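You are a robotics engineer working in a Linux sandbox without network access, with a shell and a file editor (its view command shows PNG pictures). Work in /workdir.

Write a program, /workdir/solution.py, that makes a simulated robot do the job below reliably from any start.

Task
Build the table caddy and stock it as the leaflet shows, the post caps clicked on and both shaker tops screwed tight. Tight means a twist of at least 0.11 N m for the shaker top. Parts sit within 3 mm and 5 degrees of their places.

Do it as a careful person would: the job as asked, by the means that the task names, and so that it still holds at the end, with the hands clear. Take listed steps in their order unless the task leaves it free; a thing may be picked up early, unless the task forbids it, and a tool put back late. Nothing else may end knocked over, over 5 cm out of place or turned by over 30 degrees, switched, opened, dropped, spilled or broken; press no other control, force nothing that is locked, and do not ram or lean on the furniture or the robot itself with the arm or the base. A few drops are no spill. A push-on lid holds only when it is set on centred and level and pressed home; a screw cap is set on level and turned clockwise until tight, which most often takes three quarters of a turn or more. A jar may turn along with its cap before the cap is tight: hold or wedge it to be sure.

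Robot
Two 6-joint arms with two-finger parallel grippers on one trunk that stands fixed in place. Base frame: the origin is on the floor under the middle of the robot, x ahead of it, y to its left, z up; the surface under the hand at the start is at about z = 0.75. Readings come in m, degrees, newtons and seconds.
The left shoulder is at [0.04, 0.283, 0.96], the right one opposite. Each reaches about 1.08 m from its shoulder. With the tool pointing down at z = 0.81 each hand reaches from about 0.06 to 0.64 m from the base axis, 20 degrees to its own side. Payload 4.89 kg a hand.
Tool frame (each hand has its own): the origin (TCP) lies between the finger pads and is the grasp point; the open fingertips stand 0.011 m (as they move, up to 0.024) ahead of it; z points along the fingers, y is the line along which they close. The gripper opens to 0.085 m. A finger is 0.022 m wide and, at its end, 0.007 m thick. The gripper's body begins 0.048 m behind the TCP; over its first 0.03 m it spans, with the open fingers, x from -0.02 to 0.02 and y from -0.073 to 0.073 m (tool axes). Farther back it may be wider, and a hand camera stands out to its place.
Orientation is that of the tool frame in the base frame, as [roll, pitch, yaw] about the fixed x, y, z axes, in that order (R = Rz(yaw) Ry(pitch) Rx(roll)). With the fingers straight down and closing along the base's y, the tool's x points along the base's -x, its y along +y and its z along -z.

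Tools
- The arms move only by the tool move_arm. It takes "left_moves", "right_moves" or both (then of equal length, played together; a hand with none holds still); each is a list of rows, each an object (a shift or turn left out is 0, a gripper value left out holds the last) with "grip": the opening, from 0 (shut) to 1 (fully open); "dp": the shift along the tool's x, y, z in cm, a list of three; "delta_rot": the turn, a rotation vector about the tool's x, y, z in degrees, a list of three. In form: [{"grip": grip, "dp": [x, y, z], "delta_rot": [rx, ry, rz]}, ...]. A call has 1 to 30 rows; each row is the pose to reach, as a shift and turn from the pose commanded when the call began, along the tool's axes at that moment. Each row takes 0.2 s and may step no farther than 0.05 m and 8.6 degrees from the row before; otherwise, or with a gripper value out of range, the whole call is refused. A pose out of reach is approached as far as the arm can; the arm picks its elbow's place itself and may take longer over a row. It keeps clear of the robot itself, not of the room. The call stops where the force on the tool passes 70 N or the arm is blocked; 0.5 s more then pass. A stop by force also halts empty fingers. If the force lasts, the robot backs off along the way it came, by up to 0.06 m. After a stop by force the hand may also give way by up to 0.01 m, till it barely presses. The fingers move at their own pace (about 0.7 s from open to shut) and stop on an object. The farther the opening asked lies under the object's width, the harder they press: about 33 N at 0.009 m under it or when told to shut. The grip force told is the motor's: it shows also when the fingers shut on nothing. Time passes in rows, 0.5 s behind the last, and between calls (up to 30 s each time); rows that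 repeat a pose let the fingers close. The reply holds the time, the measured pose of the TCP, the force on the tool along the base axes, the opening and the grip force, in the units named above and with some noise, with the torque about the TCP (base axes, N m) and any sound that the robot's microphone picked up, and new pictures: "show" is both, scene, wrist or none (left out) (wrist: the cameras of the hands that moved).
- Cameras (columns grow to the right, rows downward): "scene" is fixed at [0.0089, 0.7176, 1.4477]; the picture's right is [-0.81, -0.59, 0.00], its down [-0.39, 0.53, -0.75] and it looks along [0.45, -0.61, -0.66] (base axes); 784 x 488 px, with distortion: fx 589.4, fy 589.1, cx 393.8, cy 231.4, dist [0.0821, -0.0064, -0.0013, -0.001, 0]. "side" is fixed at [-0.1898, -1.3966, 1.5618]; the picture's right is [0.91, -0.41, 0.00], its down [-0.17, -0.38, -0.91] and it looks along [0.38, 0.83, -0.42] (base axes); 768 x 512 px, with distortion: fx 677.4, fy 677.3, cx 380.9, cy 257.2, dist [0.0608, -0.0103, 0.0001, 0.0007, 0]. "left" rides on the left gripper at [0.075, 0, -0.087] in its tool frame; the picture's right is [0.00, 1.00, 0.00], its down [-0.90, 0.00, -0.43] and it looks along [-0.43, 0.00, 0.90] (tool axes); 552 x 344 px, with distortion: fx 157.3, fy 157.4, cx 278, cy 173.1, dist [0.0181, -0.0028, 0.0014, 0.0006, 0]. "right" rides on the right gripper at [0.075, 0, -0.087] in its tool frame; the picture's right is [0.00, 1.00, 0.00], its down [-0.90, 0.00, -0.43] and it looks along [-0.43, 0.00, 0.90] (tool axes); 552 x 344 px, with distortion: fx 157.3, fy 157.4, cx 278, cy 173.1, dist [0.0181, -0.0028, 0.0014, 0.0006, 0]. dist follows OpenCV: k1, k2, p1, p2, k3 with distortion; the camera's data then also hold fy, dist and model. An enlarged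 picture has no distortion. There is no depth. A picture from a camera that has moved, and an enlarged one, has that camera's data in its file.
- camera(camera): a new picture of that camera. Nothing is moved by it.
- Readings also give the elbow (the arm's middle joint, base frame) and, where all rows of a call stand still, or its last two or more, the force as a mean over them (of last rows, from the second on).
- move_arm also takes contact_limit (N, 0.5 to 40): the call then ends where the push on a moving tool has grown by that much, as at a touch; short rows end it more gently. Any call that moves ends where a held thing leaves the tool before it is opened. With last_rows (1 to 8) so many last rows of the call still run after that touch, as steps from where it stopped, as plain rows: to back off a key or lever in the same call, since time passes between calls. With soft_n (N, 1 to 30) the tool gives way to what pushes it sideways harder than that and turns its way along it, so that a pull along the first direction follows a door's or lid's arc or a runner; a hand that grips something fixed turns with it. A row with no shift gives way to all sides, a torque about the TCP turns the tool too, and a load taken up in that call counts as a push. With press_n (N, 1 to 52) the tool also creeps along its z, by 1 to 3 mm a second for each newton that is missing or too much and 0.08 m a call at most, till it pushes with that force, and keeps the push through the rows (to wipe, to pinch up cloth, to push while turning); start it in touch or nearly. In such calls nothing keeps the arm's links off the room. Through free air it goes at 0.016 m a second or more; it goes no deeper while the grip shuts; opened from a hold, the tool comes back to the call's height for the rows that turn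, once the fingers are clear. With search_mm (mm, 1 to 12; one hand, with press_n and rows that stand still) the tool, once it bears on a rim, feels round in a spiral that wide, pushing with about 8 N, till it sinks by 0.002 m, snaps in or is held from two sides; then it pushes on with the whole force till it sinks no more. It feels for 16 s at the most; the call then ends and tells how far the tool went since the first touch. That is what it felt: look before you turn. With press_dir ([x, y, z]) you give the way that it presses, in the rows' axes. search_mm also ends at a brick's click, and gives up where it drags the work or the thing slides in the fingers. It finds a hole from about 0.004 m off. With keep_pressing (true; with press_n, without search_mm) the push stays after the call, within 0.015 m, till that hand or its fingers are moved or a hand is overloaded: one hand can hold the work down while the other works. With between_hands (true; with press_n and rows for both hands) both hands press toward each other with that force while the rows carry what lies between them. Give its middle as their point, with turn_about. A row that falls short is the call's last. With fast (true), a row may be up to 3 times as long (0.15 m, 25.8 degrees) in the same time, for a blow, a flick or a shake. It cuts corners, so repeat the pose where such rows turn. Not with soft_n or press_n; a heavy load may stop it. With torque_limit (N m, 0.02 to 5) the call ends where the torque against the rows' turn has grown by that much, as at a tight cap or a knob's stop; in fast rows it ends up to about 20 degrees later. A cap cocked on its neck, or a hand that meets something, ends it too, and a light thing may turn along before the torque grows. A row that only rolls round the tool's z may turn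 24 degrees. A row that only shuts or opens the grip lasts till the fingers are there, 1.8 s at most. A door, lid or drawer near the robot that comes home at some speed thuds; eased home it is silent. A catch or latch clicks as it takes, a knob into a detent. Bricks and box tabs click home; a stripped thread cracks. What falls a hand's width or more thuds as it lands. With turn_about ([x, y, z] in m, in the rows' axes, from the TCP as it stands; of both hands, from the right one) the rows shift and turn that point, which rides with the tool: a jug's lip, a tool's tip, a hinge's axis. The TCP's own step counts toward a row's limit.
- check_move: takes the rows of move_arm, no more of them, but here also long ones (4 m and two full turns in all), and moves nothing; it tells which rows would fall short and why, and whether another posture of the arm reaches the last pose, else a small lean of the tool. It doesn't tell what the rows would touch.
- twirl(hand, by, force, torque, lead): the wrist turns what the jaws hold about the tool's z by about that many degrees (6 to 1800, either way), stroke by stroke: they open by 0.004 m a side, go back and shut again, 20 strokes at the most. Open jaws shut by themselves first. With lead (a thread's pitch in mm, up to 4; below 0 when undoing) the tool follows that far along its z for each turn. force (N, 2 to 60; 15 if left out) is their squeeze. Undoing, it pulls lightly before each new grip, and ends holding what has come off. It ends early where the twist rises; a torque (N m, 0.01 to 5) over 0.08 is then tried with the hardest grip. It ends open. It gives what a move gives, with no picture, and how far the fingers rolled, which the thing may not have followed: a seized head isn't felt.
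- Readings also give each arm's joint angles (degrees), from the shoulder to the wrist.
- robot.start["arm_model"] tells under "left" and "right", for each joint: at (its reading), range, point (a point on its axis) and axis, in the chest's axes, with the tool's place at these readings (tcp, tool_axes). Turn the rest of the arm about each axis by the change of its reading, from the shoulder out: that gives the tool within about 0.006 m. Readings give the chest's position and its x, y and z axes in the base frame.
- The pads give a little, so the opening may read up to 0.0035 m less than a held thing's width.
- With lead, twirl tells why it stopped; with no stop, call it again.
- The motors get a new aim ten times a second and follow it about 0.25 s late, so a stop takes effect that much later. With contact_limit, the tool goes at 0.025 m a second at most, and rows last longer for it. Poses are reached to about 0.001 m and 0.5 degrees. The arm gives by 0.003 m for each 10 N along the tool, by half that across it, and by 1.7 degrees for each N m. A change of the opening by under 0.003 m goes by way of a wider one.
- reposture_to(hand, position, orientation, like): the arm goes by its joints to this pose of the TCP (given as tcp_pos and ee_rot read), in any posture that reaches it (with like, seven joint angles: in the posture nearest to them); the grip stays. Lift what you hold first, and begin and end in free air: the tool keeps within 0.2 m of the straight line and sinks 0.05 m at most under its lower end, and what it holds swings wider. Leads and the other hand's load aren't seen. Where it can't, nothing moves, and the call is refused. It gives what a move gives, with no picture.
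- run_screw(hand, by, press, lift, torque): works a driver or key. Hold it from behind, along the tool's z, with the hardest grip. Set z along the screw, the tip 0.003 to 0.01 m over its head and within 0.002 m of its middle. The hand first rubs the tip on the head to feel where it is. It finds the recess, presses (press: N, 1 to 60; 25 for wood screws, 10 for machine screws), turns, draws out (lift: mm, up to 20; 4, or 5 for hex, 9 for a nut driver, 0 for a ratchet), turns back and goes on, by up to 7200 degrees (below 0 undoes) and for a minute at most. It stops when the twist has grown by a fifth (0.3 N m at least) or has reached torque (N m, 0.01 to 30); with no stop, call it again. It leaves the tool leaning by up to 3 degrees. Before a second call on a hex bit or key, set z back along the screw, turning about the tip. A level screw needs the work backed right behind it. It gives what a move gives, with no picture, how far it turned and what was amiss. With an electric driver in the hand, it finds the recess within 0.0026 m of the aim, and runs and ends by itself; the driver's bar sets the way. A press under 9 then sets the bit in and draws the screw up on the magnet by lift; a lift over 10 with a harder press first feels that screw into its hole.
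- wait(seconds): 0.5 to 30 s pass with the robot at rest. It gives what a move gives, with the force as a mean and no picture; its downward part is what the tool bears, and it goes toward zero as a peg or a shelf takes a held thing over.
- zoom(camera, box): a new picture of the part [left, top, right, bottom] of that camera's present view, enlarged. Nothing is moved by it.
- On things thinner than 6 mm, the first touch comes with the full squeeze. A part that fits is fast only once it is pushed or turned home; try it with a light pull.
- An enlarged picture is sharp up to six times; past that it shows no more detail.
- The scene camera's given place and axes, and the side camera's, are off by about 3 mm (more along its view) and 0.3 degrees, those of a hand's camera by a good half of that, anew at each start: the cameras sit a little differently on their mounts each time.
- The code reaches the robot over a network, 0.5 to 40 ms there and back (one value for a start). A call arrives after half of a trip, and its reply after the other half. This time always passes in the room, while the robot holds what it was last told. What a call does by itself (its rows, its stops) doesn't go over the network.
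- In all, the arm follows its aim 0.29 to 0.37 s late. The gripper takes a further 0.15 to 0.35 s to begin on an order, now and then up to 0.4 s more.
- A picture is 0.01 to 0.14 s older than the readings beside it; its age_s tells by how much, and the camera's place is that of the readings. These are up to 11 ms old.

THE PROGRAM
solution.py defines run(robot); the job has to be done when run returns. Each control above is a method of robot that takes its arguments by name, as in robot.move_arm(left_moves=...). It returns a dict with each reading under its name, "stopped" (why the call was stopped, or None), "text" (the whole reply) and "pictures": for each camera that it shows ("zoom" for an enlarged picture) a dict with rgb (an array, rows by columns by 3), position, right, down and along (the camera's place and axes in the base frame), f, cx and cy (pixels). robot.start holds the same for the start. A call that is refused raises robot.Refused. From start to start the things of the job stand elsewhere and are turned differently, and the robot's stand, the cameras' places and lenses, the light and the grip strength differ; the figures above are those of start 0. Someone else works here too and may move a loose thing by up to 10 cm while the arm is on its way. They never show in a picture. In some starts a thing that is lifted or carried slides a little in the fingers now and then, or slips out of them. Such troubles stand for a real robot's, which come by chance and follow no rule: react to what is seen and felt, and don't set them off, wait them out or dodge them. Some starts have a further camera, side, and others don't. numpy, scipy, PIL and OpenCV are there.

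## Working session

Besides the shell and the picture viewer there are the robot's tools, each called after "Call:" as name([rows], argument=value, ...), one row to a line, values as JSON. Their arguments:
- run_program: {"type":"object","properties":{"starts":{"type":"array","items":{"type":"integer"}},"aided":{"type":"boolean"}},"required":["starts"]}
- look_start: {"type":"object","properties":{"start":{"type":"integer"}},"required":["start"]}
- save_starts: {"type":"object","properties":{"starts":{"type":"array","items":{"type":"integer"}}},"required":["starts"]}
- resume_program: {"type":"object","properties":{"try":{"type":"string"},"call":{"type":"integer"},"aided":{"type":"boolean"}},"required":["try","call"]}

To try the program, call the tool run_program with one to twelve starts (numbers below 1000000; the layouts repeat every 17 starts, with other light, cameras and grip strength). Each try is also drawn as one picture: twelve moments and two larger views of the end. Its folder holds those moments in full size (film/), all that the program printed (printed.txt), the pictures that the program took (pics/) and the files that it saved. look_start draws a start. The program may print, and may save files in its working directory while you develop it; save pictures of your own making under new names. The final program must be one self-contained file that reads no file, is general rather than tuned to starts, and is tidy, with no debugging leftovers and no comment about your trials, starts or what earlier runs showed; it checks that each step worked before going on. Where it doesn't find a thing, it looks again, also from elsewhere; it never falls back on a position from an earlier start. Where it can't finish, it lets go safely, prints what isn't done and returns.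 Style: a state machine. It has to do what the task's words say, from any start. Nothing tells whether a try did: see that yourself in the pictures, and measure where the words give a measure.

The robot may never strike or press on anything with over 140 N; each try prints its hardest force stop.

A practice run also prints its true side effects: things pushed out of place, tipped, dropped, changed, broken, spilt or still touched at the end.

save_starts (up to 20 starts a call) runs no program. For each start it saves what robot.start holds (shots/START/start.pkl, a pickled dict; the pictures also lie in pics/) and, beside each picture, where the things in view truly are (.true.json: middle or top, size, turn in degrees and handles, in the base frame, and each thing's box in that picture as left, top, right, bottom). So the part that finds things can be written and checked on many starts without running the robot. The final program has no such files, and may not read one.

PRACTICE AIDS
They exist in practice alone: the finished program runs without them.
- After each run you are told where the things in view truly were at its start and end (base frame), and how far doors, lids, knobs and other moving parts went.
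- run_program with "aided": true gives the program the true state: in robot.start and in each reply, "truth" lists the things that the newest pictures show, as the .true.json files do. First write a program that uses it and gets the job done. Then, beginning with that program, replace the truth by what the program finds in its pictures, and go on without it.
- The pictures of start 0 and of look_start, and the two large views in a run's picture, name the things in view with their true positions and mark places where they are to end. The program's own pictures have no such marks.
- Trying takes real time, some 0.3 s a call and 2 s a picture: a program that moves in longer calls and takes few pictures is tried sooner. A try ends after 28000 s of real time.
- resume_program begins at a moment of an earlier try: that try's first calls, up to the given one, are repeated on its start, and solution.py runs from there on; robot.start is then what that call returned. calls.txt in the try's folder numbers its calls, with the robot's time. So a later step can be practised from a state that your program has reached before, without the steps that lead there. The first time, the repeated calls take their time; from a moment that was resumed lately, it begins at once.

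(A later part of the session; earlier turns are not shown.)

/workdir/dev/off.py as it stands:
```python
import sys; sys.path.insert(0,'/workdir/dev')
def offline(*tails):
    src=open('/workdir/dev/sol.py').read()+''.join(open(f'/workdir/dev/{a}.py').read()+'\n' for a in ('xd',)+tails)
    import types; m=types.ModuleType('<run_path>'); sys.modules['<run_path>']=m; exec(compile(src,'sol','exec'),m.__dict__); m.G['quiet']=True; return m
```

```bash
cd /workdir; cat dev/src/65_moves.py dev/src/67_finder.py dev/src/70_grasp.py
```

```text
# ------------------------------------------------------------ moving and looking

def bearings(elevations, every=30):
    """Unit vectors all round, at the given elevations (degrees)."""
    return np.array([at(spin(Z, azimuth) @ spin(Y, -elevation), X) for elevation in elevations for azimuth in range(0, 360, every)])


OVERHEAD, ASLANT = bearings((78, 64)), bearings((55, 42), 15)


class Body:
    """The robot's two arms and cameras, moved with regard to the model of the table."""

    def __init__(self, robot):
        self.link = Link(robot)
        self.arms = self.left, self.right = Arm(self.link, "left"), Arm(self.link, "right")
        self.world = World(self.arms)

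    def handiest(self, point):
        """The two arms, first the one on the side of the point."""
        return self.arms if point[1] > 0.03 else self.arms[::-1]

    def travel(self, arm, goal, width=None, rest=1):
        """Take the arm to a pose through free air; the other arm makes way if it must."""
        legs, other = self.world.route(arm, goal, width), self.world.other(arm)
        if legs is None and not other.load:
            self.park(other)
            legs = self.world.route(arm, goal, width)
        if legs is None:
            raise Trouble(f"the {arm.name} arm found no way")
        if not arm.follow(*legs, width=width, rest=rest):
            raise Trouble(f"the {arm.name} arm was stopped on its way")

    def park(self, arm):
        if not arm.parked:
            legs = self.world.route(arm, arm.parking)
            if legs is None or not arm.follow(*legs, rest=0):
                raise Trouble(f"the {arm.name} arm cannot get out of the way")

    def zoom(self, arm, box):
        picture = self.link.call("zoom", camera=arm.name, box=[float(edge) for edge in box])["pictures"]["zoom"]
        other = self.world.other(arm)
        screens = [(hand(arm.width)[0][0], arm.tcp), *((shape, other.tcp @ T) for shape, T in hand(other.width))]
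        return View(picture, arm.camera, arm.tcp, screens)

    def peek(self, arm, point, radius):
        """An enlarged picture of a ball about a point, from where the hand is."""
        local = at(inv(arm.tcp @ CAMERA), point)
        ray = local[:2] / local[2]
        half = FRAME / 2 / np.clip(FRAME[1] / 2 * local[2] / (FOCAL * radius * math.hypot(1, ray[1])), 1, 6)
        centre = np.clip(FOCAL * ray * (1 + 0.018 * ray @ ray) + FRAME / 2 + (2, 1), half, FRAME - half)
        return self.zoom(arm, [*(centre - half), *(centre + half)])

    def stations(self, arm, point, radius, directions, distances, leans=(0, 25)):
        """Reachable tool poses from which the camera has the ball about a point in the free part of its picture."""
        directions, distances = np.asarray(directions), np.asarray(distances, float)
        eyes = (point + distances[:, None, None] * directions).reshape(-1, 1, 1, 3)
        tips = unit(np.cross(-Z, point - eyes)) * np.radians(leans)[:, None, None]
        R = rotation(tips.reshape(-1, 3)).reshape(len(eyes), -1, 1, 3, 3) @ (spin(Z, np.arange(0, 360, 15)) @ DOWN)[:, :3, :3]
        sight = ((point - eyes)[..., None, :] @ R)[..., 0, :]
        ahead, aside = (np.degrees(np.arctan2(sight[..., k], sight[..., 2])) for k in (0, 1))
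        spread = np.degrees(np.arctan(radius / sight[..., 2]))
        poses = pose(R, eyes - R @ CAMERA[:3, 3])[(np.abs(ahead + 3) < np.maximum(24 - spread, 6)) & (np.abs(aside) < 60 - spread)]
        return poses[arm.slack(poses) > 4]

    def effort(self, arm, poses):
        """About how many rows it takes to get to each pose."""
        roll = np.abs(arm.posture(poses)[0][..., 5] - arm.posture(arm.aim)[0][5])
        lean = np.degrees(norm(swing(arm.aim[:3, 2], poses[..., :3, 2])))
        return np.maximum(norm(poses[..., :3, 3] - arm.aim[:3, 3]) / 0.045, (roll + lean) / 8) + 40 / np.clip(arm.slack(poses), 2, 20)

    def has_room(self, arm, T, margin=0.029):
        """Whether the arm can stand at a pose.  The other arm makes way if it is free, and needs room to go down if not."""
        other, body = self.world.other(arm), arm.body()
        theirs = [other.aim, moved(other.aim, -0.1 * Z)] if other.load else [other.parking]
        return (self.world.gap(body, T[None], [a.load for a in self.arms])[0] > margin
                and all(self.world.elbow_room(arm, body, T[None], there)[0] > margin for there in theirs))

    def in_sight(self, eye, points, ignore=()):
        """The share of the points that nothing hides from the eye."""
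        rays = points[:, None] + np.linspace(0.12, 1, 25)[:, None] * (eye - points)[:, None]
        hidden = self.world.room_at(rays).min(1) < 0
        for shape, T in self.world.shapes(*ignore):
            if norm(at(T, shape.middle) - rays).min() < shape.reach + 0.01:
                hidden |= shape.hides(at(inv(T), eye), apply(inv(T), points))
        for arm in self.arms:
            if norm(at(arm.aim, CAMERA[:3, 3]) - eye) > 0.01 and arm.load:
                for shape, T in hand(arm.width):
                    hidden |= shape.hides(at(inv(arm.aim @ T), eye), apply(inv(arm.aim @ T), points))
        return 1 - hidden.mean()

    def go_to_see(self, points, radius, directions, distances, ignore=()):
        """Bring a free hand's camera to the handiest place from which the points are in plain sight.  Gives its arm, if any."""
        middle, found = (points.min(0) + points.max(0)) / 2, []
        for arm in self.handiest(middle):
            if arm.load or max((entry[0] for entry in found), default=0) > 0.7:
                continue
            poses, tried = self.stations(arm, middle, radius, directions, distances), []
            for T in poses[np.argsort(self.effort(arm, poses) + 0.1 * (180 - tilt(poses)))][:400]:
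                eye = at(T, CAMERA[:3, 3])
                if all(norm(eye - other) > MM for other in tried) and self.has_room(arm, T):
                    tried.append(eye)
                    found.append((self.in_sight(eye, points, ignore), arm, T))
                    if found[-1][0] > 0.9 or len(tried) > 20:
                        break
        for _, arm, T in sorted(found, key=lambda entry: -entry[0])[:4]:
            try:
                self.travel(arm, T, rest=2)
                return arm
            except Trouble:
                pass
        return None

    def posts(self, arm, base):
        """Close pictures of those posts of the base that the camera has in its field."""
        points = apply(base.pose, np.array([(a * POST[0], b * POST[1], 60) for a, b in CORNERS]) * MM)
        local = apply(inv(arm.tcp @ CAMERA), points)
        inside = np.all(np.abs(local[:, :2]) * FOCAL < local[:, 2:] * (FRAME / 2 - 10), 1)
        return [self.peek(arm, point, 0.03) for point in points[inside]]

    def calibrate(self, base):
        """Find how both cameras sit on their mounts, and the base's exact place, from widely differing views of its posts."""
        views = []
        for arm in self.arms[::-1]:
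            poses = self.stations(arm, at(base.pose, 0.07 * Z), 0.03, bearings((60,)), (0.23, 0.27, 0.45), (0, 30))
            poses = poses[arm.slack(poses) > 8]
            looks = np.hstack([5 * at(poses, CAMERA[:3, 3]), poses[:, :3, 0], poses[:, :3, 2]])
            novelty, taken = 9 - 0.01 * self.effort(arm, poses), 0
            while taken < 5 and novelty.max() > 0:
                k = novelty.argmax()
                novelty[k] = 0
                if self.has_room(arm, poses[k]):
                    self.travel(arm, poses[k], rest=2)
                    views += self.posts(arm, base)
                    novelty, taken = np.minimum(novelty, norm(looks - looks[k])), taken + 1
        return fit(BASE.shape, base.pose, views, freedom((3, 3, 0.3), (0.01, 0.01, 2)), self.world.shapes(base),
                   (20, 14, 10, 6, 4, 3, 3), [arm.camera for arm in self.arms])


# ------------------------------------------------------ keeping track of the parts

KIT = {CARTON: 1, WAD: 1, CHILLI: 1, PICKS: 1, SALT: 1, PEPPER: 1, TOP: 2, CAP: 4}
SWEEPS = (0.53, 0.4, 0.66)


class Finder(Body):
    """Finding the parts, and measuring how they lie: on the table, in the hand and in the caddy."""

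    def __init__(self, robot):
        super().__init__(robot)
        self.base = Part(BASE, spin(Z, -90))
        self.parts = self.world.parts
        self.parts.append(self.base)

    def loose(self, *kinds):
        return [part for part in self.parts if part.loose and part.kind in kinds]

    def screens(self, part):
        """What may hide a part: all others but those that are merely suspected."""
        return self.world.shapes(part, *(other for other in self.loose(*KIT) if not other.sure))

    def sweep(self, x, y=None):
        """Look down from a row of places across the whole table, or about y.  Gives the pictures and the relief."""
        rows = [(arm, 0.04 + arm.side * np.arange(-0.04, 0.61, 0.08)) for arm in self.arms]
        if y is not None:
            rows = [(self.handiest((x, y))[0], y + np.arange(-0.2, 0.21, 0.08))]
        sweeps = []
        for arm, ys in rows:
            self.park(self.world.other(arm))
            R = (spin(Z, 90 * arm.side) @ DOWN)[:3, :3]
            poses = pose(R, np.outer(ys, Y) + (x, 0, 1.24) - R @ CAMERA[:3, 3])
            sweeps.append([])
            for T in poses[arm.slack(poses) > 2]:
                self.travel(arm, T, rest=2)
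                sweeps[-1].append(self.zoom(arm, (140, 0, 416, 172)))
            if y is None:
                arm.camera.cast = np.median(np.vstack([view.hues[::4, 150:400:4, :2] for view in sweeps[-1]]), (0, 1))
        heights = relief(sweeps)
        self.world.note_relief(heights)
        return sum(sweeps, []), heights

    def move_caddy(self, T):
        """Take the base to be at a new pose, with all that sits on it."""
        change, self.base.pose = T @ inv(self.base.pose), T
        for part in self.parts:
            if part.seat is not None:
                part.pose = change @ part.pose

    def find_base(self):
        """Sweep the table till the base is found.  Gives the last sweep."""
        before = self.base.pose
        for x in SWEEPS:
            views, heights = self.sweep(x)
            for _, T in detect(BASE, views, heights, [], 2):
                self.move_caddy(min(T, T @ spin(Z, 180), key=lambda S: angle_between(S, before)))
                self.world.note_relief()
                result = self.calibrate(self.base)
                if result.support > 0.35:
                    self.move_caddy(result.pose)
                    self.base.sure = True
                    return views, heights
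        raise Trouble("the base is not to be seen")

    def take_stock(self, views, heights):
        """Put on the model what a sweep shows of the rack, the mat and the loose parts."""
        for _, T in detect(FULL_RACK, views, heights, [], 3)[:1]:
            T = fit(FULL_RACK.shape, T, facing(views, T[:3, 3], 6), freedom((4, 4, 0.3), (0.01, 0.01, 2)), (), (6, 4, 3, 2)).pose
            self.parts += [Part(EMPTY_RACK, T), *(Part(kind, T @ seat(x, y, 8)) for kind, x, y in RACK)]
        self.parts += [Part(MAT, T) for _, T in detect(MAT, views, heights, [], 1)]
        for kind, count in KIT.items():
            taken = [(part.kind.shape, part.pose) for part in self.parts if part.loose]
            self.parts += [Part(kind, T) for _, T in detect(kind, views, heights, taken, count + 4)[:count]]
        self.world.note_relief()

    def study(self, part):
        """Look closely at a loose part from two sides.  If it is not there, it is struck from the model."""
        kind, views = part.kind, []
        radius = max(0.05, kind.shape.reach * (0.75 if kind in BOARDS else 1) + 0.012)
        points = apply(part.pose, kind.inside[:8]) * (1, 1, 0) + part.hull[:, 2].max() * Z
        for side in (1, -1):
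            if kind in BOARDS and tilt(part.pose) < 45:
                directions = [way for way in bearings((62,), 15) if side * way @ part.pose[:3, 1] > 0.35]
            else:
                directions = [way for way in OVERHEAD if all(way @ unit(view.eye - part.middle) < 0.92 for view in views)]
            arm = self.go_to_see(points, radius, directions, (0.26, 0.33), [part])
            views += [self.peek(arm, part.middle, radius)] if arm else []
        if views:
            result = identify(kind, part.pose, views, self.screens(part))
            part.pose = result.pose
            rivals = [other for other in self.parts if other is not part and other.kind not in FLAT and other.gap(part, MM) < -5 * MM]
            part.sure = (result.support > 0.42 and result.count > 30 and not any(other.sure for other in rivals)
                         and (kind in BOARDS or colouring(kind, part.pose, views) > 0.25))
        for phantom in rivals if part.sure else [part]:
            self.parts.remove(phantom)
        self.world.note_relief()
        return part.sure

    def seek(self, kind, near=None):
        """Sweep the table, first near a point, till a further part of the kind is found and confirmed."""
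        rows, misses = [(x, None) for x in SWEEPS], []
        if near is not None:
            rows.insert(0, (np.clip(near[0], *SWEEPS[1:]), np.clip(near[1], -0.4, 0.4)))
        for row in rows:
            views, heights = self.sweep(*row)
            taken = [(part.kind.shape, part.pose) for part in self.parts if part.kind not in FLAT and (part.sure or part.kind is kind)]
            suspects = [Part(kind, T) for _, T in detect(kind, views, heights, taken, 9)]
            for part in [part for part in suspects if all(norm(part.middle - miss) > 0.015 for miss in misses)][:3]:
                misses.append(part.middle)
                self.parts.append(part)
                if self.study(part):
                    return part
        raise Trouble(f"a {kind.name} is not to be found")

    def confirm(self, part):
        """The part, measured afresh if there is any doubt; or another of its kind, if it has gone."""
        if part.sure or self.study(part):
            return part
        found = self.seek(part.kind, part.middle)
        found.failures = part.failures
        return found

    def still_there(self, arm, part, point, radius=0.05):
        """Whether a last look, from where the hand is, shows the part's edges near a point where they are expected."""
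        view = self.peek(arm, point, radius)
        result = fit(part.kind.shape, part.pose, [view], freedom((2, 2, 0.1), (0.1, 0.1, 2)), self.screens(part), (10, 6, 4, 3))
        return result.count < 12 or (result.support > 0.3 and norm(at(result.pose @ inv(part.pose), point) - point) < 2.5 * MM)

    def caddy_views(self, arm):
        return [self.peek(arm, at(self.base.pose, (x, 0, 0.055)), 0.095) for x in (-0.065, 0.065)]

    def refit_base(self, views):
        result = fit(BASE.shape, self.base.pose, views, freedom((2, 2, 0.05), (0.01, 0.01, 1)), self.screens(self.base), (12, 8, 5, 3, 3))
        if result.support < 0.25:
            self.base.sure = False
            raise Trouble("the base is not where it was")
        self.move_caddy(result.pose)

    def refit_load(self, arm, watcher=None):
        """Measure how the load sits in the fingers, by the hand's own camera and by that of a watching arm."""
        part = arm.load
        shape, lookers = part.kind.shape, [looker for looker in (arm, watcher) if looker]
        views = [self.peek(looker, part.middle, shape.reach + 0.012) for looker in lookers]
        free = freedom((3, 0.3, 3), (0.2, 3, 0.2), arm.tcp)
        starts = [part.pose, breed(part.kind, part.pose[None], views, 2 * free, resting=False)[1]]
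        result = best_fit(shape, starts, views, free, self.screens(part), (14, 8, 5, 3))
        if result.support > 0.3:
            part.pose, part.grasp = result.pose, part.grasp._replace(tool=inv(result.pose) @ arm.tcp)

    def watch(self, part, also=np.zeros((0, 3))):
        """Bring the free hand's camera to where it sees a face of the held part, and some further points.  Gives its arm, if any."""
        points = np.vstack([apply(part.pose, part.kind.inside[:8]), also])
        directions = ASLANT[np.abs(ASLANT @ part.pose[:3, 1]) > 0.35]
        return self.go_to_see(points, 0.09, directions, (0.32, 0.42), [part, self.base])

    def view_caddy(self, parts):
        """Pictures of the caddy and close ones of some parts in it, from both sides of its handle.  The base is measured afresh."""
        views, close, all_round = [], [], np.vstack([bearings((66,), 15), bearings((55,), 15)])
        for side in (1, -1):
            points = apply(self.base.pose, [(x, side * 0.03, 0.09) for x in (-0.1, -0.075, 0.075, 0.1)])
            directions = all_round[side * all_round @ self.base.pose[:3, 1] > 0.25]
            if arm := self.go_to_see(points, 0.09, directions, (0.3, 0.38), [part for part in self.parts if not part.loose]):
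                views += self.caddy_views(arm)
                close += [self.peek(arm, part.middle + 0.02 * Z, part.kind.shape.reach) for part in parts]
        self.refit_base(views)
        return close or views

    def examine(self, part, views):
        """Measure a part in the caddy.  Tells whether it is there at all."""
        nominal = self.base.pose @ part.seat
        starts, reaches = [nominal], (7, 5, 3, 2)
        if part.kind in POTS:
            starts, reaches = nominal @ spin(Z, np.array([0, -7, 7, -14, 14, -21, 21, -28, 28])), (15, 9, 5, 3, 2)
        elif part.kind in PACKS:
            starts, reaches = [nominal @ shift(x * MM, y * MM) for x, y in ((0, 0), (4, 0), (-4, 0), (0, 4), (0, -4))], (9, 5, 3, 2)
        elif part.kind is DIVIDER:
            starts = nominal @ spin(Z, np.array([0, -7, 7]))
        result = best_fit(part.kind.shape, starts, views, freedom((2, 2, 0.3), (0.05, 0.05, 3), nominal), self.screens(part), reaches)
        if result.count > 20:
            part.pose = result.pose
        return result.count <= 20 or result.support > 0.3

    def found_seated(self, part):
        """Whether a close look shows a part in its place in the caddy after all; if not, it counts as loose again."""
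        seat, part.seat, part.sure = part.seat, None, False
        if self.study(part) and norm((part.pose - self.base.pose @ seat)[:3, 3]) < 0.009 and tilt(part.pose) < 5:
            part.seat = seat
            part.pose = min(part.pose @ turns(part.kind), key=lambda T: angle_between(T, self.base.pose @ seat))
        return part.seat is not None


# --------------------------------------------------------------------- grasps

Grasp = collections.namedtuple("Grasp", "tool width poise")
Plan = collections.namedtuple("Plan", "cost arm grasp tool opening")


def pinch(point, width, bite, lean=0, poise=np.eye(4)):
    """A grasp from above that closes along a part's y, its fingertips reaching past a point by bite (all in mm).

    The hand leans towards the part's x by so many degrees.  Poise is the part's pose, relative to
    its seat, at which it is let go."""
    tool = shift(*np.array(point) * MM) @ spin(Y, lean) @ DOWN @ shift(z=bite * MM - fingertip(width * MM))
    return Grasp(tool, width * MM, poise)


def both_ways(grasps):
    return [grasp._replace(tool=grasp.tool @ spin(Z, turn)) for grasp in grasps for turn in (0, 180)]


def corner_pinch(kind, tip, rise, depth, lean=13):
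    """The handle leaves the fingers only an upper corner of a pack, which is tipped outwards to offer more of it."""
    length, width, height = (kind.shape.high - kind.shape.low) / MM
    poise = shift(x=0.5 * MM, z=rise * MM) @ turned(np.eye(4), np.radians(tip) * Y, length / 2 * MM * X)
    grasp = pinch((49.3, 0, height + rise - depth), width, 0, lean)
    return Grasp(inv(poise) @ grasp.tool @ shift(x=-0.011), grasp.width, poise)


POT_PINCHES = both_ways([pinch((x, 0, SHOULDER), 40.8, 7.3, lean) for x, lean in ((0, 0), (3, 0), (4, 10))])
SETTING_GRASPS = {
    LONG: both_ways([pinch((x, 0, 55), 5, 24) for x in (0, 74, 84)]),
    END: both_ways([pinch((x, 0, 55), 5, 24) for x in (0, 25)]),
    HANDLE: [pinch((0, 0, 150), 5, 44)],
    DIVIDER: both_ways([pinch((x, 0, 55), 5, bite, lean) for x, bite, lean in ((25, 22, 20), (28, 13, 0))]),
    CAP: [pinch((0, 0, 14.5), 24, bite, lean) for bite, lean in ((11, 0), (8, 0), (7, 20), (7, -20))],
    TOP: [pinch((0, 0, 16.3), 35, 10)],
    WAD: both_ways([corner_pinch(WAD, 2.5, 1.5, 20), corner_pinch(WAD, 2.8, 6, 20)]),
    CARTON: both_ways([corner_pinch(CARTON, 4.2, 13.5, 10), corner_pinch(CARTON, 4.5, 17, 11)]),
    **dict.fromkeys(POTS, POT_PINCHES),
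    SHAKER: [grasp._replace(tool=spin(Z, turn) @ grasp.tool) for grasp in [pinch((0, 0, TIGHT + 16.3), 35, 10)] for turn in range(0, 90, 15)]}


def turns(kind):
    """The turns about its upright axis that leave a part as it was."""
    return spin(Z, np.arange(0, 360, 15 if kind in LIDS else 90 if kind in POTS else 180))


@functools.cache
def any_grasps(kind):
    """Grasps from all sides, across each extent of a part that the fingers can span."""
    centre, half, _ = kind.shape.solids[0]
    grasps = []
    for closing, first in ((Y, -Z), (Z, Y)):
        width = 2 * half @ closing
        if width < 0.07:
            shifts = [0] if half[0] < 0.04 else [0, 0.028 - half[0], half[0] - 0.028]
            for way, x, bite in itertools.product(at(spin(closing, np.arange(0, 360, 22.5)), first), shifts, (4, 7, 11, 24)):
                point = centre + x * X
                depth = np.min((half + np.sign(way) * (point - centre)) / np.maximum(np.abs(way), 1e-6))
                if bite * MM < depth + 0.012 and (bite > 10 or depth < 0.012):
                    grasps.append(Grasp(frame(closing, way, point + way * (bite * MM - depth - fingertip(width))), width, np.eye(4)))
    return both_ways(grasps)
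```

```bash
cd /workdir; cat dev/src/75_hands.py dev/src/80_fitter.py
```

```text
# ------------------------------------------------------------ taking and setting

MEETINGS = pose(Rotation.random(4000, 0).as_matrix(), RANDOM.uniform((0.36, -0.15, 1.02), (0.52, 0.15, 1.14), (4000, 3)))


def hands_gap(poses, giving, taking):
    """For each pose of a taking hand in the frame of a giving one, their least gap as one comes and the other goes."""
    gaps = np.full(len(poses), 0.006)
    for back in np.arange(0, 0.07, 0.015):
        for mine, theirs, between in [(giving, taking + 0.014 * (back > 0), poses @ shift(z=-back)), (giving + 0.01, taking, shift(z=back) @ poses)]:
            for (first, _), (second, _) in itertools.product(hand(mine), hand(theirs)):
                gaps = np.minimum(gaps, first.gap(second, between, 0.006))
    return gaps


class Hands(Finder):
    """Taking hold of parts and setting them down."""

    def sweep_gap(self, body, tools, way, lengths, ignore=()):
        """For each tool pose, the least gap on a straight way that starts there."""
        poses = np.stack([moved(tools, way * length) for length in lengths], 1)
        return self.world.gap(body, poses.reshape(-1, 4, 4), ignore, 0.006).reshape(len(tools), -1).min(1)

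    def stand_off(self, body, T, way, margin, ignore=(), least=0.0):
        """The first pose on a straight way from T where the body has the margin all round."""
        poses = moved(T, way * np.arange(least, 0.24, 0.006)[:, None])
        return poses[np.argmax(np.append(self.world.gap(body, poses[:-1], ignore, margin) >= margin, True))]

    def takings(self, arm, part, grasp):
        """The ways, as plans, in which the arm can take the part with this grasp."""
        tools = part.pose @ turns(part.kind) @ grasp.tool
        tools = tools[np.min([arm.slack(T) for T in (tools, tools @ shift(z=-0.08), moved(tools, 0.08 * Z))], 0) > 2]
        if len(tools):
            tools = tools[self.sweep_gap(hand(grasp.width), tools, Z, (0, 0.02, 0.045), [part]) > 0.8 * MM]
        if len(tools):
            other = self.world.other(arm).parking
            tools = tools[np.min([self.world.elbow_room(arm, hand(OPEN), T, other) for T in (tools, tools @ shift(z=-0.08))], 0) > 0.02]
        plans = []
        for play in (0.014, 0.007):
            if len(tools) and not plans:
                gaps = self.sweep_gap(hand(grasp.width + play), tools, -tools[:, :3, 2], np.arange(0, 0.1, 0.012))
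                costs = 0.05 * self.effort(arm, tools) + 0.006 / np.maximum(gaps, MM)
                plans = [Plan(cost, arm, grasp, tool, grasp.width + play) for cost, tool, gap in zip(costs, tools, gaps) if gap > 1.5 * MM]
        return plans

    def settings(self, arm, part, grasp, seat):
        """The tool poses, and their costs, with which the arm can set the part on its seat with this grasp."""
        tools = seat @ turns(part.kind) @ grasp.poise @ grasp.tool
        tools = tools[np.minimum(arm.slack(tools), arm.slack(moved(tools, 0.12 * Z))) > 2]
        if not len(tools):
            return tools, np.zeros(0)
        gaps = self.sweep_gap(hand(grasp.width + 0.004), tools, Z, np.arange(0, 0.1, 0.016), [part])
        costs = 0.006 / np.maximum(gaps, MM) + 6 / np.minimum(arm.slack(tools), 20)
        return tools[gaps > 0.6 * MM], costs[gaps > 0.6 * MM]

    def setting(self, arm, seat):
        """The tool pose with which the arm sets its load, as it sits in the fingers, on a seat; None if there is none."""
        for rise in (0, 2 * MM, 4 * MM):
            tools, costs = self.settings(arm, arm.load, arm.load.grasp, moved(seat, rise * Z))
            if len(tools):
                return moved(tools[np.argmin(costs + 0.1 * self.effort(arm, tools))], -rise * Z)
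        return None

    def plan(self, part, seat):
        """The best way to take a part so that it can be set on its seat; None if there is none."""
        plans = []
        for (rank, grasp), (order, arm) in itertools.product(enumerate(SETTING_GRASPS[part.kind]), enumerate(self.handiest(part.middle))):
            handicap = 1.5 * (rank // 2) + 2 * order
            if not plans or handicap + 2.3 < min(plan.cost for plan in plans):
                costs = self.settings(arm, part, grasp, seat)[1]
                plans += [plan._replace(cost=plan.cost + costs.min() + handicap) for plan in self.takings(arm, part, grasp)] if len(costs) else []
        return min(plans, key=lambda plan: plan.cost, default=None)

    def detour(self, part, seat=None):
        """A way to take a part so as to stand it on a free spot, or else to hand it over on its way to a seat."""
        plans = [plan for grasp in any_grasps(part.kind) if (part.pose @ turns(part.kind) @ grasp.tool)[:, 2, 2].min() < -0.6
                 for arm in self.arms for plan in self.takings(arm, part, grasp) if tilt(plan.tool) > 125]
        best = {}
        for plan in sorted(plans, key=lambda plan: plan.cost + 0.05 * (180 - tilt(plan.tool)) + 100 * norm(plan.tool[:3, 3] - part.middle)):
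            best.setdefault((plan.arm, id(plan.grasp)), plan)
        plans = list(best.values())
        for plan in plans[:30]:
            if self.resting(plan.arm, part, plan.grasp) is not None:
                return plan
        return next((plan for plan in plans[:30] if seat is not None and self.meeting(plan.arm, part, plan.grasp, seat)), None)

    def resting(self, arm, part, grasp):
        """A tool pose that stands the part upright on a free spot; None if there is none."""
        if part.kind not in BOARDS and tilt(grasp.tool) > 120:
            for spot in self.world.free_spots(part)[:40:3]:
                tools = shift(*spot) @ spin(Z, np.arange(0, 360, 30)) @ grasp.tool
                tools = tools[np.minimum(arm.slack(tools), arm.slack(moved(tools, 0.08 * Z))) > 8]
                for tool in tools[np.argsort(self.effort(arm, tools))]:
                    if (self.sweep_gap(hand(grasp.width + 0.008), tool[None], Z, (0, 0.03, 0.06), [part])[0] > 1.5 * MM
                            and self.world.elbow_room(arm, hand(OPEN), tool[None], self.world.other(arm).parking)[0] > 0.02):
                        return tool
        return None

    def meeting(self, giver, part, grasp, seat):
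        """For a handover: the giver's tool pose, and the taker's plan with its tool pose in the part's frame; None if there is none."""
        taker, back = self.world.other(giver), shift(z=-0.08)
        poses = MEETINGS @ shift(*-part.kind.shape.middle)
        poses = poses[(tilt(poses) < (30 if part.kind in POTS else 180))
                      & (np.minimum(giver.slack(poses @ grasp.tool), giver.slack(poses @ grasp.tool @ back)) > 10)]
        for onward in SETTING_GRASPS[part.kind]:
            if not len(self.settings(taker, part, onward, seat)[0]) and self.resting(taker, part, onward) is None:
                continue
            tools = (part.kind.flips[:, None] @ turns(part.kind) @ onward.tool).reshape(-1, 4, 4)
            gaps = hands_gap(inv(grasp.tool) @ tools, grasp.width, onward.width)
            for tool in tools[np.argsort(-gaps)][:min(6, np.sum(gaps > 2 * MM))]:
                slack = np.minimum(taker.slack(poses @ tool), taker.slack(poses @ tool @ back))
                usable = poses[slack > 10]
                for T in usable[np.argsort(self.effort(giver, usable @ grasp.tool) + self.effort(taker, usable @ tool))][:12]:
                    if (self.world.gap(hand(OPEN), T @ np.stack([grasp.tool, tool, tool @ back]), [part]).min() > 0.029
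                            and self.world.elbow_room(giver, hand(OPEN), (T @ grasp.tool)[None], taker.parking)[0] > 0.029
                            and self.world.elbow_room(taker, hand(onward.width), (T @ tool @ back)[None], T @ grasp.tool)[0] > 0.029):
                        return T @ grasp.tool, Plan(0, taker, onward, tool, onward.width + 0.014)
        return None

    def seize(self, plan, part):
        """Bring the open hand over the part, make sure that it is still there, and close the fingers on it."""
        arm, tool, name = plan.arm, plan.tool, part.kind.name
        self.travel(arm, self.stand_off(hand(plan.opening), tool, -tool[:3, 2], 0.014, least=0.07), plan.opening, rest=2)
        if not self.still_there(arm, part, at(tool, 0.012 * Z)):
            raise Trouble(f"the {name} is not where it was")
        if arm.ease(tool, 4) > 2.5 * MM:
            raise Trouble(f"the hand met something on its way to the {name}")
        arm.follow(tool, rest=0)
        if not -4 * MM < arm.grip(0) - plan.grasp.width < 2.5 * MM:
            raise Trouble(f"the fingers did not close on the {name}")
        middle = at(inv(plan.grasp.tool), part.kind.shape.middle)
        offset = (at(inv(arm.tcp) @ tool, middle) - middle) * (1, 0, 1)
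        arm.load, part.grasp = part, plan.grasp._replace(tool=plan.grasp.tool @ shift(*-offset))
        part.pose = arm.tcp @ part.held

    def withdraw(self, arm):
        """Draw the hand out till it has room all round: upwards, or back along its fingers if that is freer."""
        body, ways = arm.body(), [Z] if arm.load else [Z, -arm.aim[:3, 2]]
        way = max(ways, key=lambda way: self.sweep_gap(body, arm.aim[None], way, np.arange(0.006, 0.08, 0.012), [arm.load])[0])
        arm.follow(self.stand_off(body, arm.aim, way, 0.015, [arm.load]), step=0.012)

    def hover(self, arm, tool):
        """Bring the load straight above where the tool pose would set it."""
        self.travel(arm, self.stand_off(arm.body(), tool, Z, 0.024, [arm.load]), rest=2)

    def lower(self, arm, tool, limit=3):
        """Lower the load till it stands."""
        if arm.ease(moved(tool, -2.5 * MM * Z), limit) > 7 * MM:
            raise Trouble(f"the {arm.load.kind.name} does not go down to its place")

    def release(self, arm):
        part, arm.load = arm.load, None
        arm.grip(arm.width + 0.005)
        return part

    def put_down(self, arm, tool):
        self.hover(arm, tool)
        self.lower(arm, tool)
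        part = self.release(arm)
        self.withdraw(arm)
        part.sure = False

    def hand_over(self, giver, tool, plan):
        part = giver.load
        self.travel(giver, tool, rest=2)
        labelled = part.pose
        self.refit_load(giver, self.watch(part))
        now = min(part.pose @ part.kind.flips, key=lambda T: angle_between(T, labelled))
        self.seize(plan._replace(tool=now @ plan.tool), part)
        giver.load = None
        giver.grip(giver.width + 0.01)
        giver.follow(giver.aim @ shift(z=-0.08), step=0.012)
        self.park(giver)


# ------------------------------------------------------------- fitting the parts

# For each board: the heights over its seat (mm) at which it enters a slot, and by how many degrees it is tipped there.
ENTRIES = {LONG: [(55, 1.2)], END: [(55, 1.2)], HANDLE: [(27.5, 1.2)], DIVIDER: [(55, 1.2), (27.5, 0)]}
TIGHT_TWIST, WEDGED = 0.2, np.array([85.5, 23]) * MM


class Fitter(Hands):
    """The joints of the caddy: slots, click caps and threads; and setting right what sits askew."""

    def strain(self, arm):
        """The upward push on a held board and its twist in its own plane, each as a share of what counts as catching."""
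        return np.array([arm.force[2] / 2.5, arm.moment @ arm.load.pose[:3, 1] / 0.11])

    def thread(self, arm, tool, level, tip):
        """Lower a board into its slots, tipped so that its ends enter in turn; where it catches, feel round in a spiral.

        Gives the tool pose that fits."""
        board, lead = tool @ arm.load.held, arm.load.kind.shape.high[0] / MM * math.radians(tip)
        tipped = turned(tool, math.copysign(math.radians(tip), -arm.load.grasp.tool[0, 3]) * board[:3, 1], board[:3, 3])
        height = deepest = level + lead + 1
        if arm.sink_to(moved(tipped, height * MM * Z)):
            calm, catches, centre, aside = self.strain(arm), 0, 0 * X, 0 * X
            while catches < 14:
                height -= 1.1
                arm.inch(moved(tipped, aside + height * MM * Z))
                push, twist = self.strain(arm) - calm
                if max(push, abs(twist)) > 1:
                    if height < deepest - 2:
                        deepest, catches, centre = height, 0, aside
                    height, catches = height + 3, catches + 1
                    aside = centre + at(spin(Z, 137.5 * catches), 0.4 * math.sqrt(catches) * MM * X)
                elif height < level - lead - 4:
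                    arm.follow(moved(tool, aside + (height - lead) * MM * Z), rest=0)
                    return moved(tool, aside)
        raise Trouble(f"the {arm.load.kind.name} does not enter its slots")

    def slide_in(self, arm, tool):
        for level, tip in ENTRIES[arm.load.kind]:
            tool = self.thread(arm, tool, level, tip)
        self.lower(arm, tool, 6)

    def stand_in(self, arm, tool):
        """Stand a pot or a pack in its pocket."""
        if not arm.sink_to(moved(tool, 3 * MM * Z)):
            raise Trouble(f"the {arm.load.kind.name} does not enter its pocket")
        self.lower(arm, tool)

    def click_on(self, arm, tool):
        """Press a cap on to its stud till it is heard to snap."""
        if arm.sink_to(moved(tool, 0.011 * Z)):
            for limit in (25, 35):
                heard = len(self.link.heard)
                arm.ease(moved(tool, -0.0004 * limit * Z), limit, step=0.002)
                if any("snap" in sound or "click" in sound for sound in self.link.heard[heard:]):
                    arm.follow(tool)
                    return
        raise Trouble("the post cap did not click on")

    def free_arc(self, arm, top, seat):
        """The tool pose at which the longest clockwise stroke begins that the hand has room for on a top, and its degrees."""
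        grasp = SETTING_GRASPS[TOP][0]
        tools = seat @ spin(Z, np.arange(0, -360, -7.5)) @ grasp.tool
        free = arm.slack(tools) > 3
        if free.any():
            free[free] = self.sweep_gap(hand(grasp.width + 0.007), tools[free], Z, (0, 0.01, 0.04), [top]) > 2.5 * MM
        lengths = [np.argmin(np.append(np.roll(free, -k), False)) for k in range(len(free))]
        return tools[np.argmax(lengths)], min(7.5 * (max(lengths) - 1), 120)

    def settings(self, arm, part, grasp, seat):
        if part.kind is not TOP:
            return super().settings(arm, part, grasp, seat)
        tool, degrees = self.free_arc(arm, part, seat)
        if degrees < 40 or tilt(grasp.tool) < 165 or arm.slack(moved(tool, 0.12 * Z)) < 2:
            return np.zeros((0, 4, 4)), np.zeros(0)
        tool = turned(tool, swing(at(tool @ inv(grasp.tool), Z) - at(tool @ inv(grasp.tool), 0 * Z), Z), tool[:3, 3])
        return moved(tool, seat[:3, 3] - (tool @ inv(grasp.tool))[:3, 3])[None], np.array([150 / degrees])

    def set_on_neck(self, arm, tool):
        """Rest a top on its pot's neck, and start its thread."""
        if not arm.sink_to(moved(tool, 0.014 * Z)) or not 0.001 < arm.ease(tool, 3, step=0.002) < 0.008:
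            raise Trouble("the shaker top does not rest on its pot")
        start = arm.aim
        if self.stroke(arm, 40, -4 * MM * Z, 8):
            arm.follow(start)
            raise Trouble("the shaker top sits cocked on its pot")

    def stroke(self, arm, degrees, push, step):
        """Turn a top clockwise while aiming off by a push.  Tells whether its twist rose to that of a tight one."""
        rows = moved(arm.aim, push) @ spin(Z, np.r_[0, np.arange(0, degrees, step), degrees])
        return not arm.play([*rows, arm.aim @ spin(Z, degrees)], torque_limit=TIGHT_TWIST)

    def strokes(self, arm, seat, total, push, step):
        """Turn a top by so many degrees in all, with a fresh grip for each stroke.  Tells whether it got tight."""
        grasp = SETTING_GRASPS[TOP][0]
        start, degrees = self.free_arc(arm, arm.load, seat)
        count = math.ceil(total / max(degrees, 20))
        for _ in range(count):
            back = np.linspace(0, -angle_between(start, arm.aim), 2 + int(degrees / 20))
            arm.play(list(arm.aim @ spin(Z, back)), grasp.width + 0.007)
            if norm((arm.aim - start)[:3, 3]) > 0.1 * MM:
                arm.follow(start)
            arm.grip(0)
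            arm.load.grasp = grasp
            if self.stroke(arm, total / count, push, step):
                return True
        return False

    def screw_home(self, arm, seat, home):
        """Screw the held top down; for the last turn its pot is wedged flat against the handle.  Tells whether it got tight."""
        x, y, z = (inv(self.base.pose) @ seat)[:3, 3]
        wedged = self.base.pose @ shift(*np.sign((x, y)) * WEDGED, z)
        self.strokes(arm, seat, 480, -6 * MM * Z, 8)
        arm.follow(moved(arm.aim, (wedged - seat)[:3, 3] * (1, 1, 0)))
        tight = self.strokes(arm, wedged, 720, -3 * MM * np.sign(y) * wedged[:3, 1] - 9 * MM * Z, 3)
        arm.follow(moved(arm.tcp, (home - arm.tcp)[:3, 3] * (1, 1, 0)) @ spin(Z, -3), step=0.002)
        return tight

    def nudge(self, part, seat):
        """Grip a part where it stands in the caddy, and shift it to its seat.  Tells whether the hand could get at it."""
        if plan := self.plan(part, seat):
            self.seize(plan, part)
            goal = min(seat @ turns(part.kind) @ part.grasp.tool, key=lambda T: angle_between(T, plan.tool))
            goal = moved(goal, (plan.arm.aim - goal)[2, 3] * Z + 0.4 * MM * Z)
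            if not plan.arm.ease(goal, 8, step=0.001):
                plan.arm.inch(goal, 1)
                plan.arm.inch(goal, 1)
            self.release(plan.arm)
            self.withdraw(plan.arm)
        return bool(plan)

    def drag(self, pack, seat):
        """Press two fingertips on a pack's top, and slide it to its seat.  Tells whether the hand could get at it."""
        error = inv(seat) @ pack.pose
        outward = 1.5 * MM * np.sign(pack.seat[1, 3]) * Y
        start = pose(error[:3, :3], error[:3, 3] * (1, 0.5, 0) + outward)
        tools = seat @ start @ spin(Z, np.array([90, 270])) @ pinch((0, 0, pack.kind.shape.high[2] / MM), 60, 0).tool
        options = [(arm, tool) for arm in self.handiest(pack.middle) for tool in tools[np.argsort(self.effort(arm, tools))]
                   if min(arm.slack(tool), arm.slack(moved(tool, 0.12 * Z))) > 2
                   and self.sweep_gap(hand(0.06), tool[None], Z, np.arange(0, 0.1, 0.016), [pack])[0] > 0.6 * MM]
        if not options:
            return False
        arm, tool = options[0]
        self.travel(arm, self.stand_off(hand(0.06), tool, Z, 0.014), 0.06)
        if arm.ease(moved(tool, -2 * MM * Z), 3) < 7 * MM:
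            arm.play([arm.aim] * 6, press_n=7)
            way = seat[:3, :3] @ (-error[:3, 3] * (1, 1, 0))
            goal = moved(turned(arm.aim, turn_between(pack.pose, seat) * Z, arm.aim[:3, 3]), way + 0.6 * MM * unit(way))
            arm.follow(goal, step=0.001, rest=2, press_n=7)
            arm.follow(moved(arm.aim, 6 * MM * Z))
        self.withdraw(arm)
        return True
```

```bash
cd /workdir; cat dev/src/90_job.py; cat dev/fake.py
```

```text
# ---------------------------------------------------------------------- the job

class Job(Fitter):
    """The state machine.  Each state is a method that does its work and returns the next state."""

    MOST_TROUBLES, MOST_FAILURES = 30, 6

    def __init__(self, robot):
        super().__init__(robot)
        self.part = self.seat = None
        self.strays, self.capped = [], []
        self.passed = self.troubles = self.slack_tops = 0

    def run(self):
        state = self.survey
        while state:
            try:
                state = state()
            except Trouble as trouble:
                print(f"Trouble: {trouble}.")
                self.troubles += 1
                state = None if state == self.stop else self.recover if self.troubles < self.MOST_TROUBLES else self.stop
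        self.report()

    def open_seats(self, step):
        filled = [part.seat for part in self.parts] + self.capped
        return [(kind, seat) for kind, seat in step if not any(seat is other for other in filled)]

    def holder(self):
        return next((arm for arm in self.arms if arm.load), None)

    def pot_under(self, seat):
        return min((part for part in self.parts if part.kind in POTS and not part.loose), key=lambda pot: norm((pot.seat - seat)[:3, 3]))

    def target(self):
        """Where the part at hand is to go, in the base frame of the robot; None if it is only to be moved aside."""
        if self.seat is not None and self.part.kind is TOP:
            return self.pot_under(self.seat).pose @ shift(z=TIGHT * MM)
        return None if self.seat is None else self.base.pose @ self.seat

    def survey(self):
        """Find the base, and at first also all else."""
        for arm in self.arms:
            arm.follow(moved(arm.aim, max(1.12 - arm.aim[2, 3], 0) * Z))
        views, heights = self.find_base()
        if len(self.parts) > 1:
            return self.carry if self.holder() else self.choose
        self.take_stock(views, heights)
        return self.count

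    def count(self):
        """Look closely at each loose part, and look again for those that are missing."""
        while suspects := [part for part in self.loose(*KIT) if not part.sure]:
            self.study(min(suspects, key=lambda part: norm(part.middle - self.handiest(part.middle)[0].aim[:3, 3])))
        for kind, number in KIT.items():
            while len(self.loose(kind)) < number:
                self.seek(kind)
        return self.choose

    def choose(self):
        """Pick the next part and its seat, in the order of the leaflet; a step that is complete is inspected first."""
        self.part = self.seat = None
        for number, step in enumerate(STEPS):
            options = [(part, seat) for kind, seat in self.open_seats(step) for part in self.loose(kind) or [self.seek(kind)]]
            if options:
                self.part, self.seat = min(options, key=lambda option: (option[0].failures, tilt(option[0].pose) < 12))
                return self.take
            if number == self.passed:
                return self.inspect
        return self.stop

    def hindrance(self, part, target):
        """A loose part that leans on this one, or stands where this one is to go."""
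        for other in self.loose(*KIT):
            leans = tilt(other.pose) > tilt(part.pose) + 12 and other.gap(part, 0.003) < 0.002
            blocks = target is not None and other.gap(Part(part.kind, target), 0.003) < 0.002
            if other is not part and (leans or blocks):
                return other
        return None

    def take(self):
        """Pick up the part at hand; if something is in the way, that is moved aside first."""
        part = self.part = self.confirm(self.part)
        target = self.target()
        hindrance = self.hindrance(part, target)
        plan = None if hindrance else (target is not None and self.plan(part, target)) or self.detour(part, target)
        if plan:
            self.seize(plan, part)
            self.withdraw(plan.arm)
            return self.carry
        neighbours = [other for other in self.loose(*KIT) if other is not part and other.gap(part, 0.08) < 0.08]
        part.failures += 1
        if part.failures > self.MOST_FAILURES or not (hindrance or neighbours):
            raise Trouble(f"the hand cannot get at the {part.kind.name}")
        self.part, self.seat = hindrance or min(neighbours, key=lambda other: other.gap(part, 0.08)), None
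        return self.take

    def carry(self):
        """Bring the part over its seat; if the grasp does not allow that, put it down or hand it over."""
        arm, part, target = self.holder(), self.part, self.target()
        if target is not None and (tool := self.setting(arm, target)) is not None:
            self.hover(arm, tool)
            return self.fit
        self.refit_load(arm)
        if (tool := self.resting(arm, part, part.grasp)) is not None:
            self.put_down(arm, tool)
            part.failures += 1
            return self.choose
        if target is None or not (meeting := self.meeting(arm, part, part.grasp, target)):
            raise Trouble(f"the {part.kind.name} cannot be brought to its place")
        self.hand_over(arm, *meeting)
        return self.carry

    def fit(self):
        """Measure the part in the fingers, and join it to the caddy."""
        arm, part = self.holder(), self.part
        watcher = None
        if part.kind in (*BOARDS, *PACKS) or part.failures or not self.still_there(arm, self.base, self.target()[:3, 3], 0.1):
            watcher = self.watch(part, apply(self.base.pose, [(a * POST[0] * MM, b * POST[1] * MM, STUD * MM) for a, b in CORNERS]))
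        if watcher:
            self.refit_base(self.caddy_views(watcher))
        self.refit_load(arm, watcher)
        if part.kind is TOP:
            pot = self.pot_under(self.seat)
            self.examine(pot, [self.peek(looker, pot.middle + 0.02 * Z, 0.045) for looker in (arm, watcher) if looker])
        target = self.target()
        tool = self.setting(arm, target)
        if tool is None or angle_between(tool, arm.aim) > 20:
            return self.carry
        arm.follow(moved(tool, (arm.aim - tool)[2, 3] * Z))
        if part.kind in BOARDS:
            self.slide_in(arm, tool)
        elif part.kind is CAP:
            self.click_on(arm, tool)
        elif part.kind is TOP:
            self.set_on_neck(arm, tool)
        else:
            self.stand_in(arm, tool)
        part.seat, part.failures = self.seat, 0
        if part.kind is TOP:
            return self.screw
        self.release(arm).pose = target
        self.withdraw(arm)
        return self.choose

    def screw(self):
        """Screw a top tight.  From then on, the pot and its top are one part."""
        arm, pot = self.holder(), self.pot_under(self.seat)
        self.slack_tops += 1
        self.slack_tops -= self.screw_home(arm, self.target(), self.base.pose @ self.seat)
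        self.release(arm)
        self.withdraw(arm)
        pot.kind, pot.pose, pot.failures = SHAKER, self.base.pose @ pot.seat, 0
        self.parts.remove(self.part)
        self.capped.append(self.seat)
        return self.choose

    def askew(self, part, millimetres=2, degrees=3):
        """Whether a part that has play in the caddy is off its seat by more than so much."""
        error = inv(self.base.pose @ part.seat) @ part.pose
        shifted = part.kind in (*POTS, *PACKS) and norm(error[:2, 3]) > millimetres * MM
        return shifted or (part.kind in (DIVIDER, *POTS, *PACKS) and abs(heading(error)) > degrees)

    def inspect(self):
        """Look at what the last step has fitted.  Lids were checked by sound and twist; here it is what they may have shifted."""
        kinds = [kind for kind, _ in STEPS[self.passed]]
        kinds = {CAP: [DIVIDER], TOP: [SHAKER]}.get(kinds[0], kinds)
        parts = [part for part in self.parts if part.seat is not None and part.kind in kinds]
        views = self.view_caddy([part for part in parts if part.kind not in BOARDS])
        for part in parts:
            if not (self.examine(part, views) or part.kind is SHAKER or self.found_seated(part)):
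                raise Trouble(f"the {part.kind.name} is not on its seat")
        self.strays = [part for part in parts if self.askew(part) and part.failures < 3]
        if self.strays:
            return self.adjust
        self.passed += 1
        return self.choose

    def adjust(self):
        """Set right the parts that the inspection found askew."""
        for part in self.strays:
            part.failures += 1
            if not (self.drag if part.kind in PACKS else self.nudge)(part, self.base.pose @ part.seat):
                part.failures = 3
        return self.inspect

    def recover(self):
        """Get both hands clear, and put in doubt what was believed of the part at hand."""
        for arm in self.arms:
            if arm.load and not arm.load.loose:
                self.release(arm)
            arm.grip(0 if arm.load else min(arm.width + 0.006, OPEN))
            self.withdraw(arm)
        if self.part:
            self.part.failures += 1
            self.part.sure = bool(self.holder())
            if self.part.failures > self.MOST_FAILURES:
                return self.stop
        if not self.base.sure:
            return self.survey
        if self.holder():
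            return self.carry
        return self.take if self.part in self.parts and self.part.loose else self.choose

    def stop(self):
        """Put down whatever is held, and draw both hands clear."""
        for arm in self.arms:
            if arm.load:
                tool = self.resting(arm, arm.load, arm.load.grasp)
                if tool is not None:
                    self.hover(arm, tool)
                arm.ease(moved(arm.aim, (TABLE - arm.load.hull[:, 2].min() - 0.003) * Z), 3)
                self.release(arm)
            self.withdraw(arm)
        for arm in self.arms:
            self.park(arm)

    def report(self):
        undone = [f"a {kind.name} is not fitted" for step in STEPS for kind, _ in self.open_seats(step)]
        undone += ["a shaker top is not tight"] * self.slack_tops
        undone += [f"a {part.kind.name} may be askew" for part in self.parts if part.seat is not None and self.askew(part, 3, 5)]
        print("Not done: " + "; ".join(undone) + "." if undone else "The caddy is built and stocked.")


def run(robot):
    Job(robot).run()
import sys,pickle,time,types,traceback; sys.path.insert(0,'/workdir/dev')
import numpy as np
from off import offline
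m=offline(); globals().update({k:v for k,v in m.__dict__.items() if not k.startswith('__') and k!='print'})
VERB=len(sys.argv)>2
m.log=(lambda *a:print(*a) if a[0]!='   ' and a[0]!=' >' else None) if VERB else (lambda *a:None)
import dv
class Fake:
    def __init__(s):
        s.start=pickle.load(open('/workdir/shots/0/start.pkl','rb')); s.r={k:v for k,v in s.start.items() if k not in('pictures',)}; s.job=None; s.zooms=0; s.on={}
    def move_arm(s,left_moves=None,right_moves=None,**o):
        n='left' if left_moves else 'right'; rows=left_moves or right_moves; a=getattr(s.job,n); T0=a.tcp; prev=T0
        assert len(rows)<=30
        for r in rows:
            T=T0@pose(rotation(np.radians(r['delta_rot'])),np.array(r['dp'])/100)
            assert norm((T-prev)[:3,3])<=.05 and (angle_between(T,prev)<8.6 or (angle_between(T,prev)<24 and T[:3,2]@prev[:3,2]>.9999)),(rel(prev,T)); prev=T
            if a.slack(T)<-.5: print('   SLACK',n,a.slack(T),desc(T))
            if 'grip' in r: s.r[n+'_gripper_width']=r['grip']*.085 or s.on.get(n,0)
        s.r[n+'_tcp_pos']=T[:3,3]; s.r[n+'_ee_rot']=Rotation.from_matrix(T[:3,:3]).as_euler('xyz',degrees=True)
        s.r['clock']+=.5+.2*len(rows); return {**s.r,'stopped':None,'text':'heard: snap' if o.get('contact_limit',0)>20 else ''}
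def zoom(self,arm,box): self.link.robot.zooms+=1; return types.SimpleNamespace(eye=at(arm.tcp,CAMERA[:3,3]))
m.Body.zoom=zoom
m.fit=lambda sh,T,*a,**k:Fit(T,.8,99,0); m.best_fit=lambda sh,T,*a,**k:Fit(T[0],.8,99,0); m.identify=m.fit; m.colouring=lambda *a:1; m.breed=lambda k,P,*a,**kw:(1,P[0])
_s=m.Hands.seize
def seize(self,plan,part):
    self.link.robot.on[plan.arm.name]=plan.grasp.width; S.append('%s:%s%.0f'%(part.kind.name.split()[-2:][0][:4],plan.arm.name[0],plan.cost)); _s(self,plan,part)
m.Hands.seize=seize
m.Fitter.set_on_neck=lambda self,arm,tool:arm.follow(moved(tool,5*MM*Z))
_st=m.Fitter.strokes
def strokes(self,arm,seat,total,*a):
    d=self.free_arc(arm,arm.load,seat)[1]; S.append('arc%.0f'%d); _st(self,arm,seat,max(d,1),*a); return True
m.Fitter.strokes=strokes
_g=m.Body.go_to_see
def gts(self,*a):
    r=_g(self,*a)
    if r is None: S.append('NOVIEW-'+sys._getframe(1).f_code.co_name)
    return r
m.Body.go_to_see=gts
for L in eval(sys.argv[1]):
    S=[]; t0=time.time(); R=Fake(); job=R.job=m.Job(R); P,H=pickle.load(open(f'/workdir/tmp/world{L}.pkl','rb')); H=np.nan_to_num(H)
    truth=pickle.load(open([d for s,d in dv.DATA.items() if s%17==L][0]+'/truth.pkl','rb'))
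    parts=[Part(getattr(m,n),T) for n,T in P]; job.base.pose=min(parts[0].pose,parts[0].pose@spin(Z,180),key=lambda T:angle_between(T,spin(Z,-90))); job.base.sure=True
    for nn,T,ok in dv.truth_poses(truth):
        if nn in('salt','pepper','picks','chilli'):
            k=getattr(m,nn.upper()); p=[p for p in parts if p.kind is k]
            if not p: parts.append(Part(k,T)); p=parts[-1:]
            if norm(p[0].middle-at(T,k.shape.middle))>.01: p[0].pose=T
    for p in parts[1:]:
        if p.kind is TOP and tilt(p.pose)>90: p.pose=turned(p.pose,np.pi*p.pose[:3,0],p.middle)
        if p.kind in KIT and tilt(p.pose)<8 or p.kind is CARTON: p.pose=level(p.kind.shape,p.pose)
    job.parts+=parts[1:]; job.world.note_relief(H); job.survey=lambda:job.count
    def seek(kind,near=None): raise SystemError('seek '+kind.name)
    job.seek=seek
    import signal
    def hang(*a): raise SystemError('hang')
    signal.signal(signal.SIGALRM,hang); signal.alarm(240)
    try: job.run()
    except Exception: traceback.print_exc(limit=-8)
    print(L,' '.join(S),'| %.0fs sim, %d zooms, %.0f cpu'%(R.r['clock'],R.zooms,time.time()-t0),flush=True)
```

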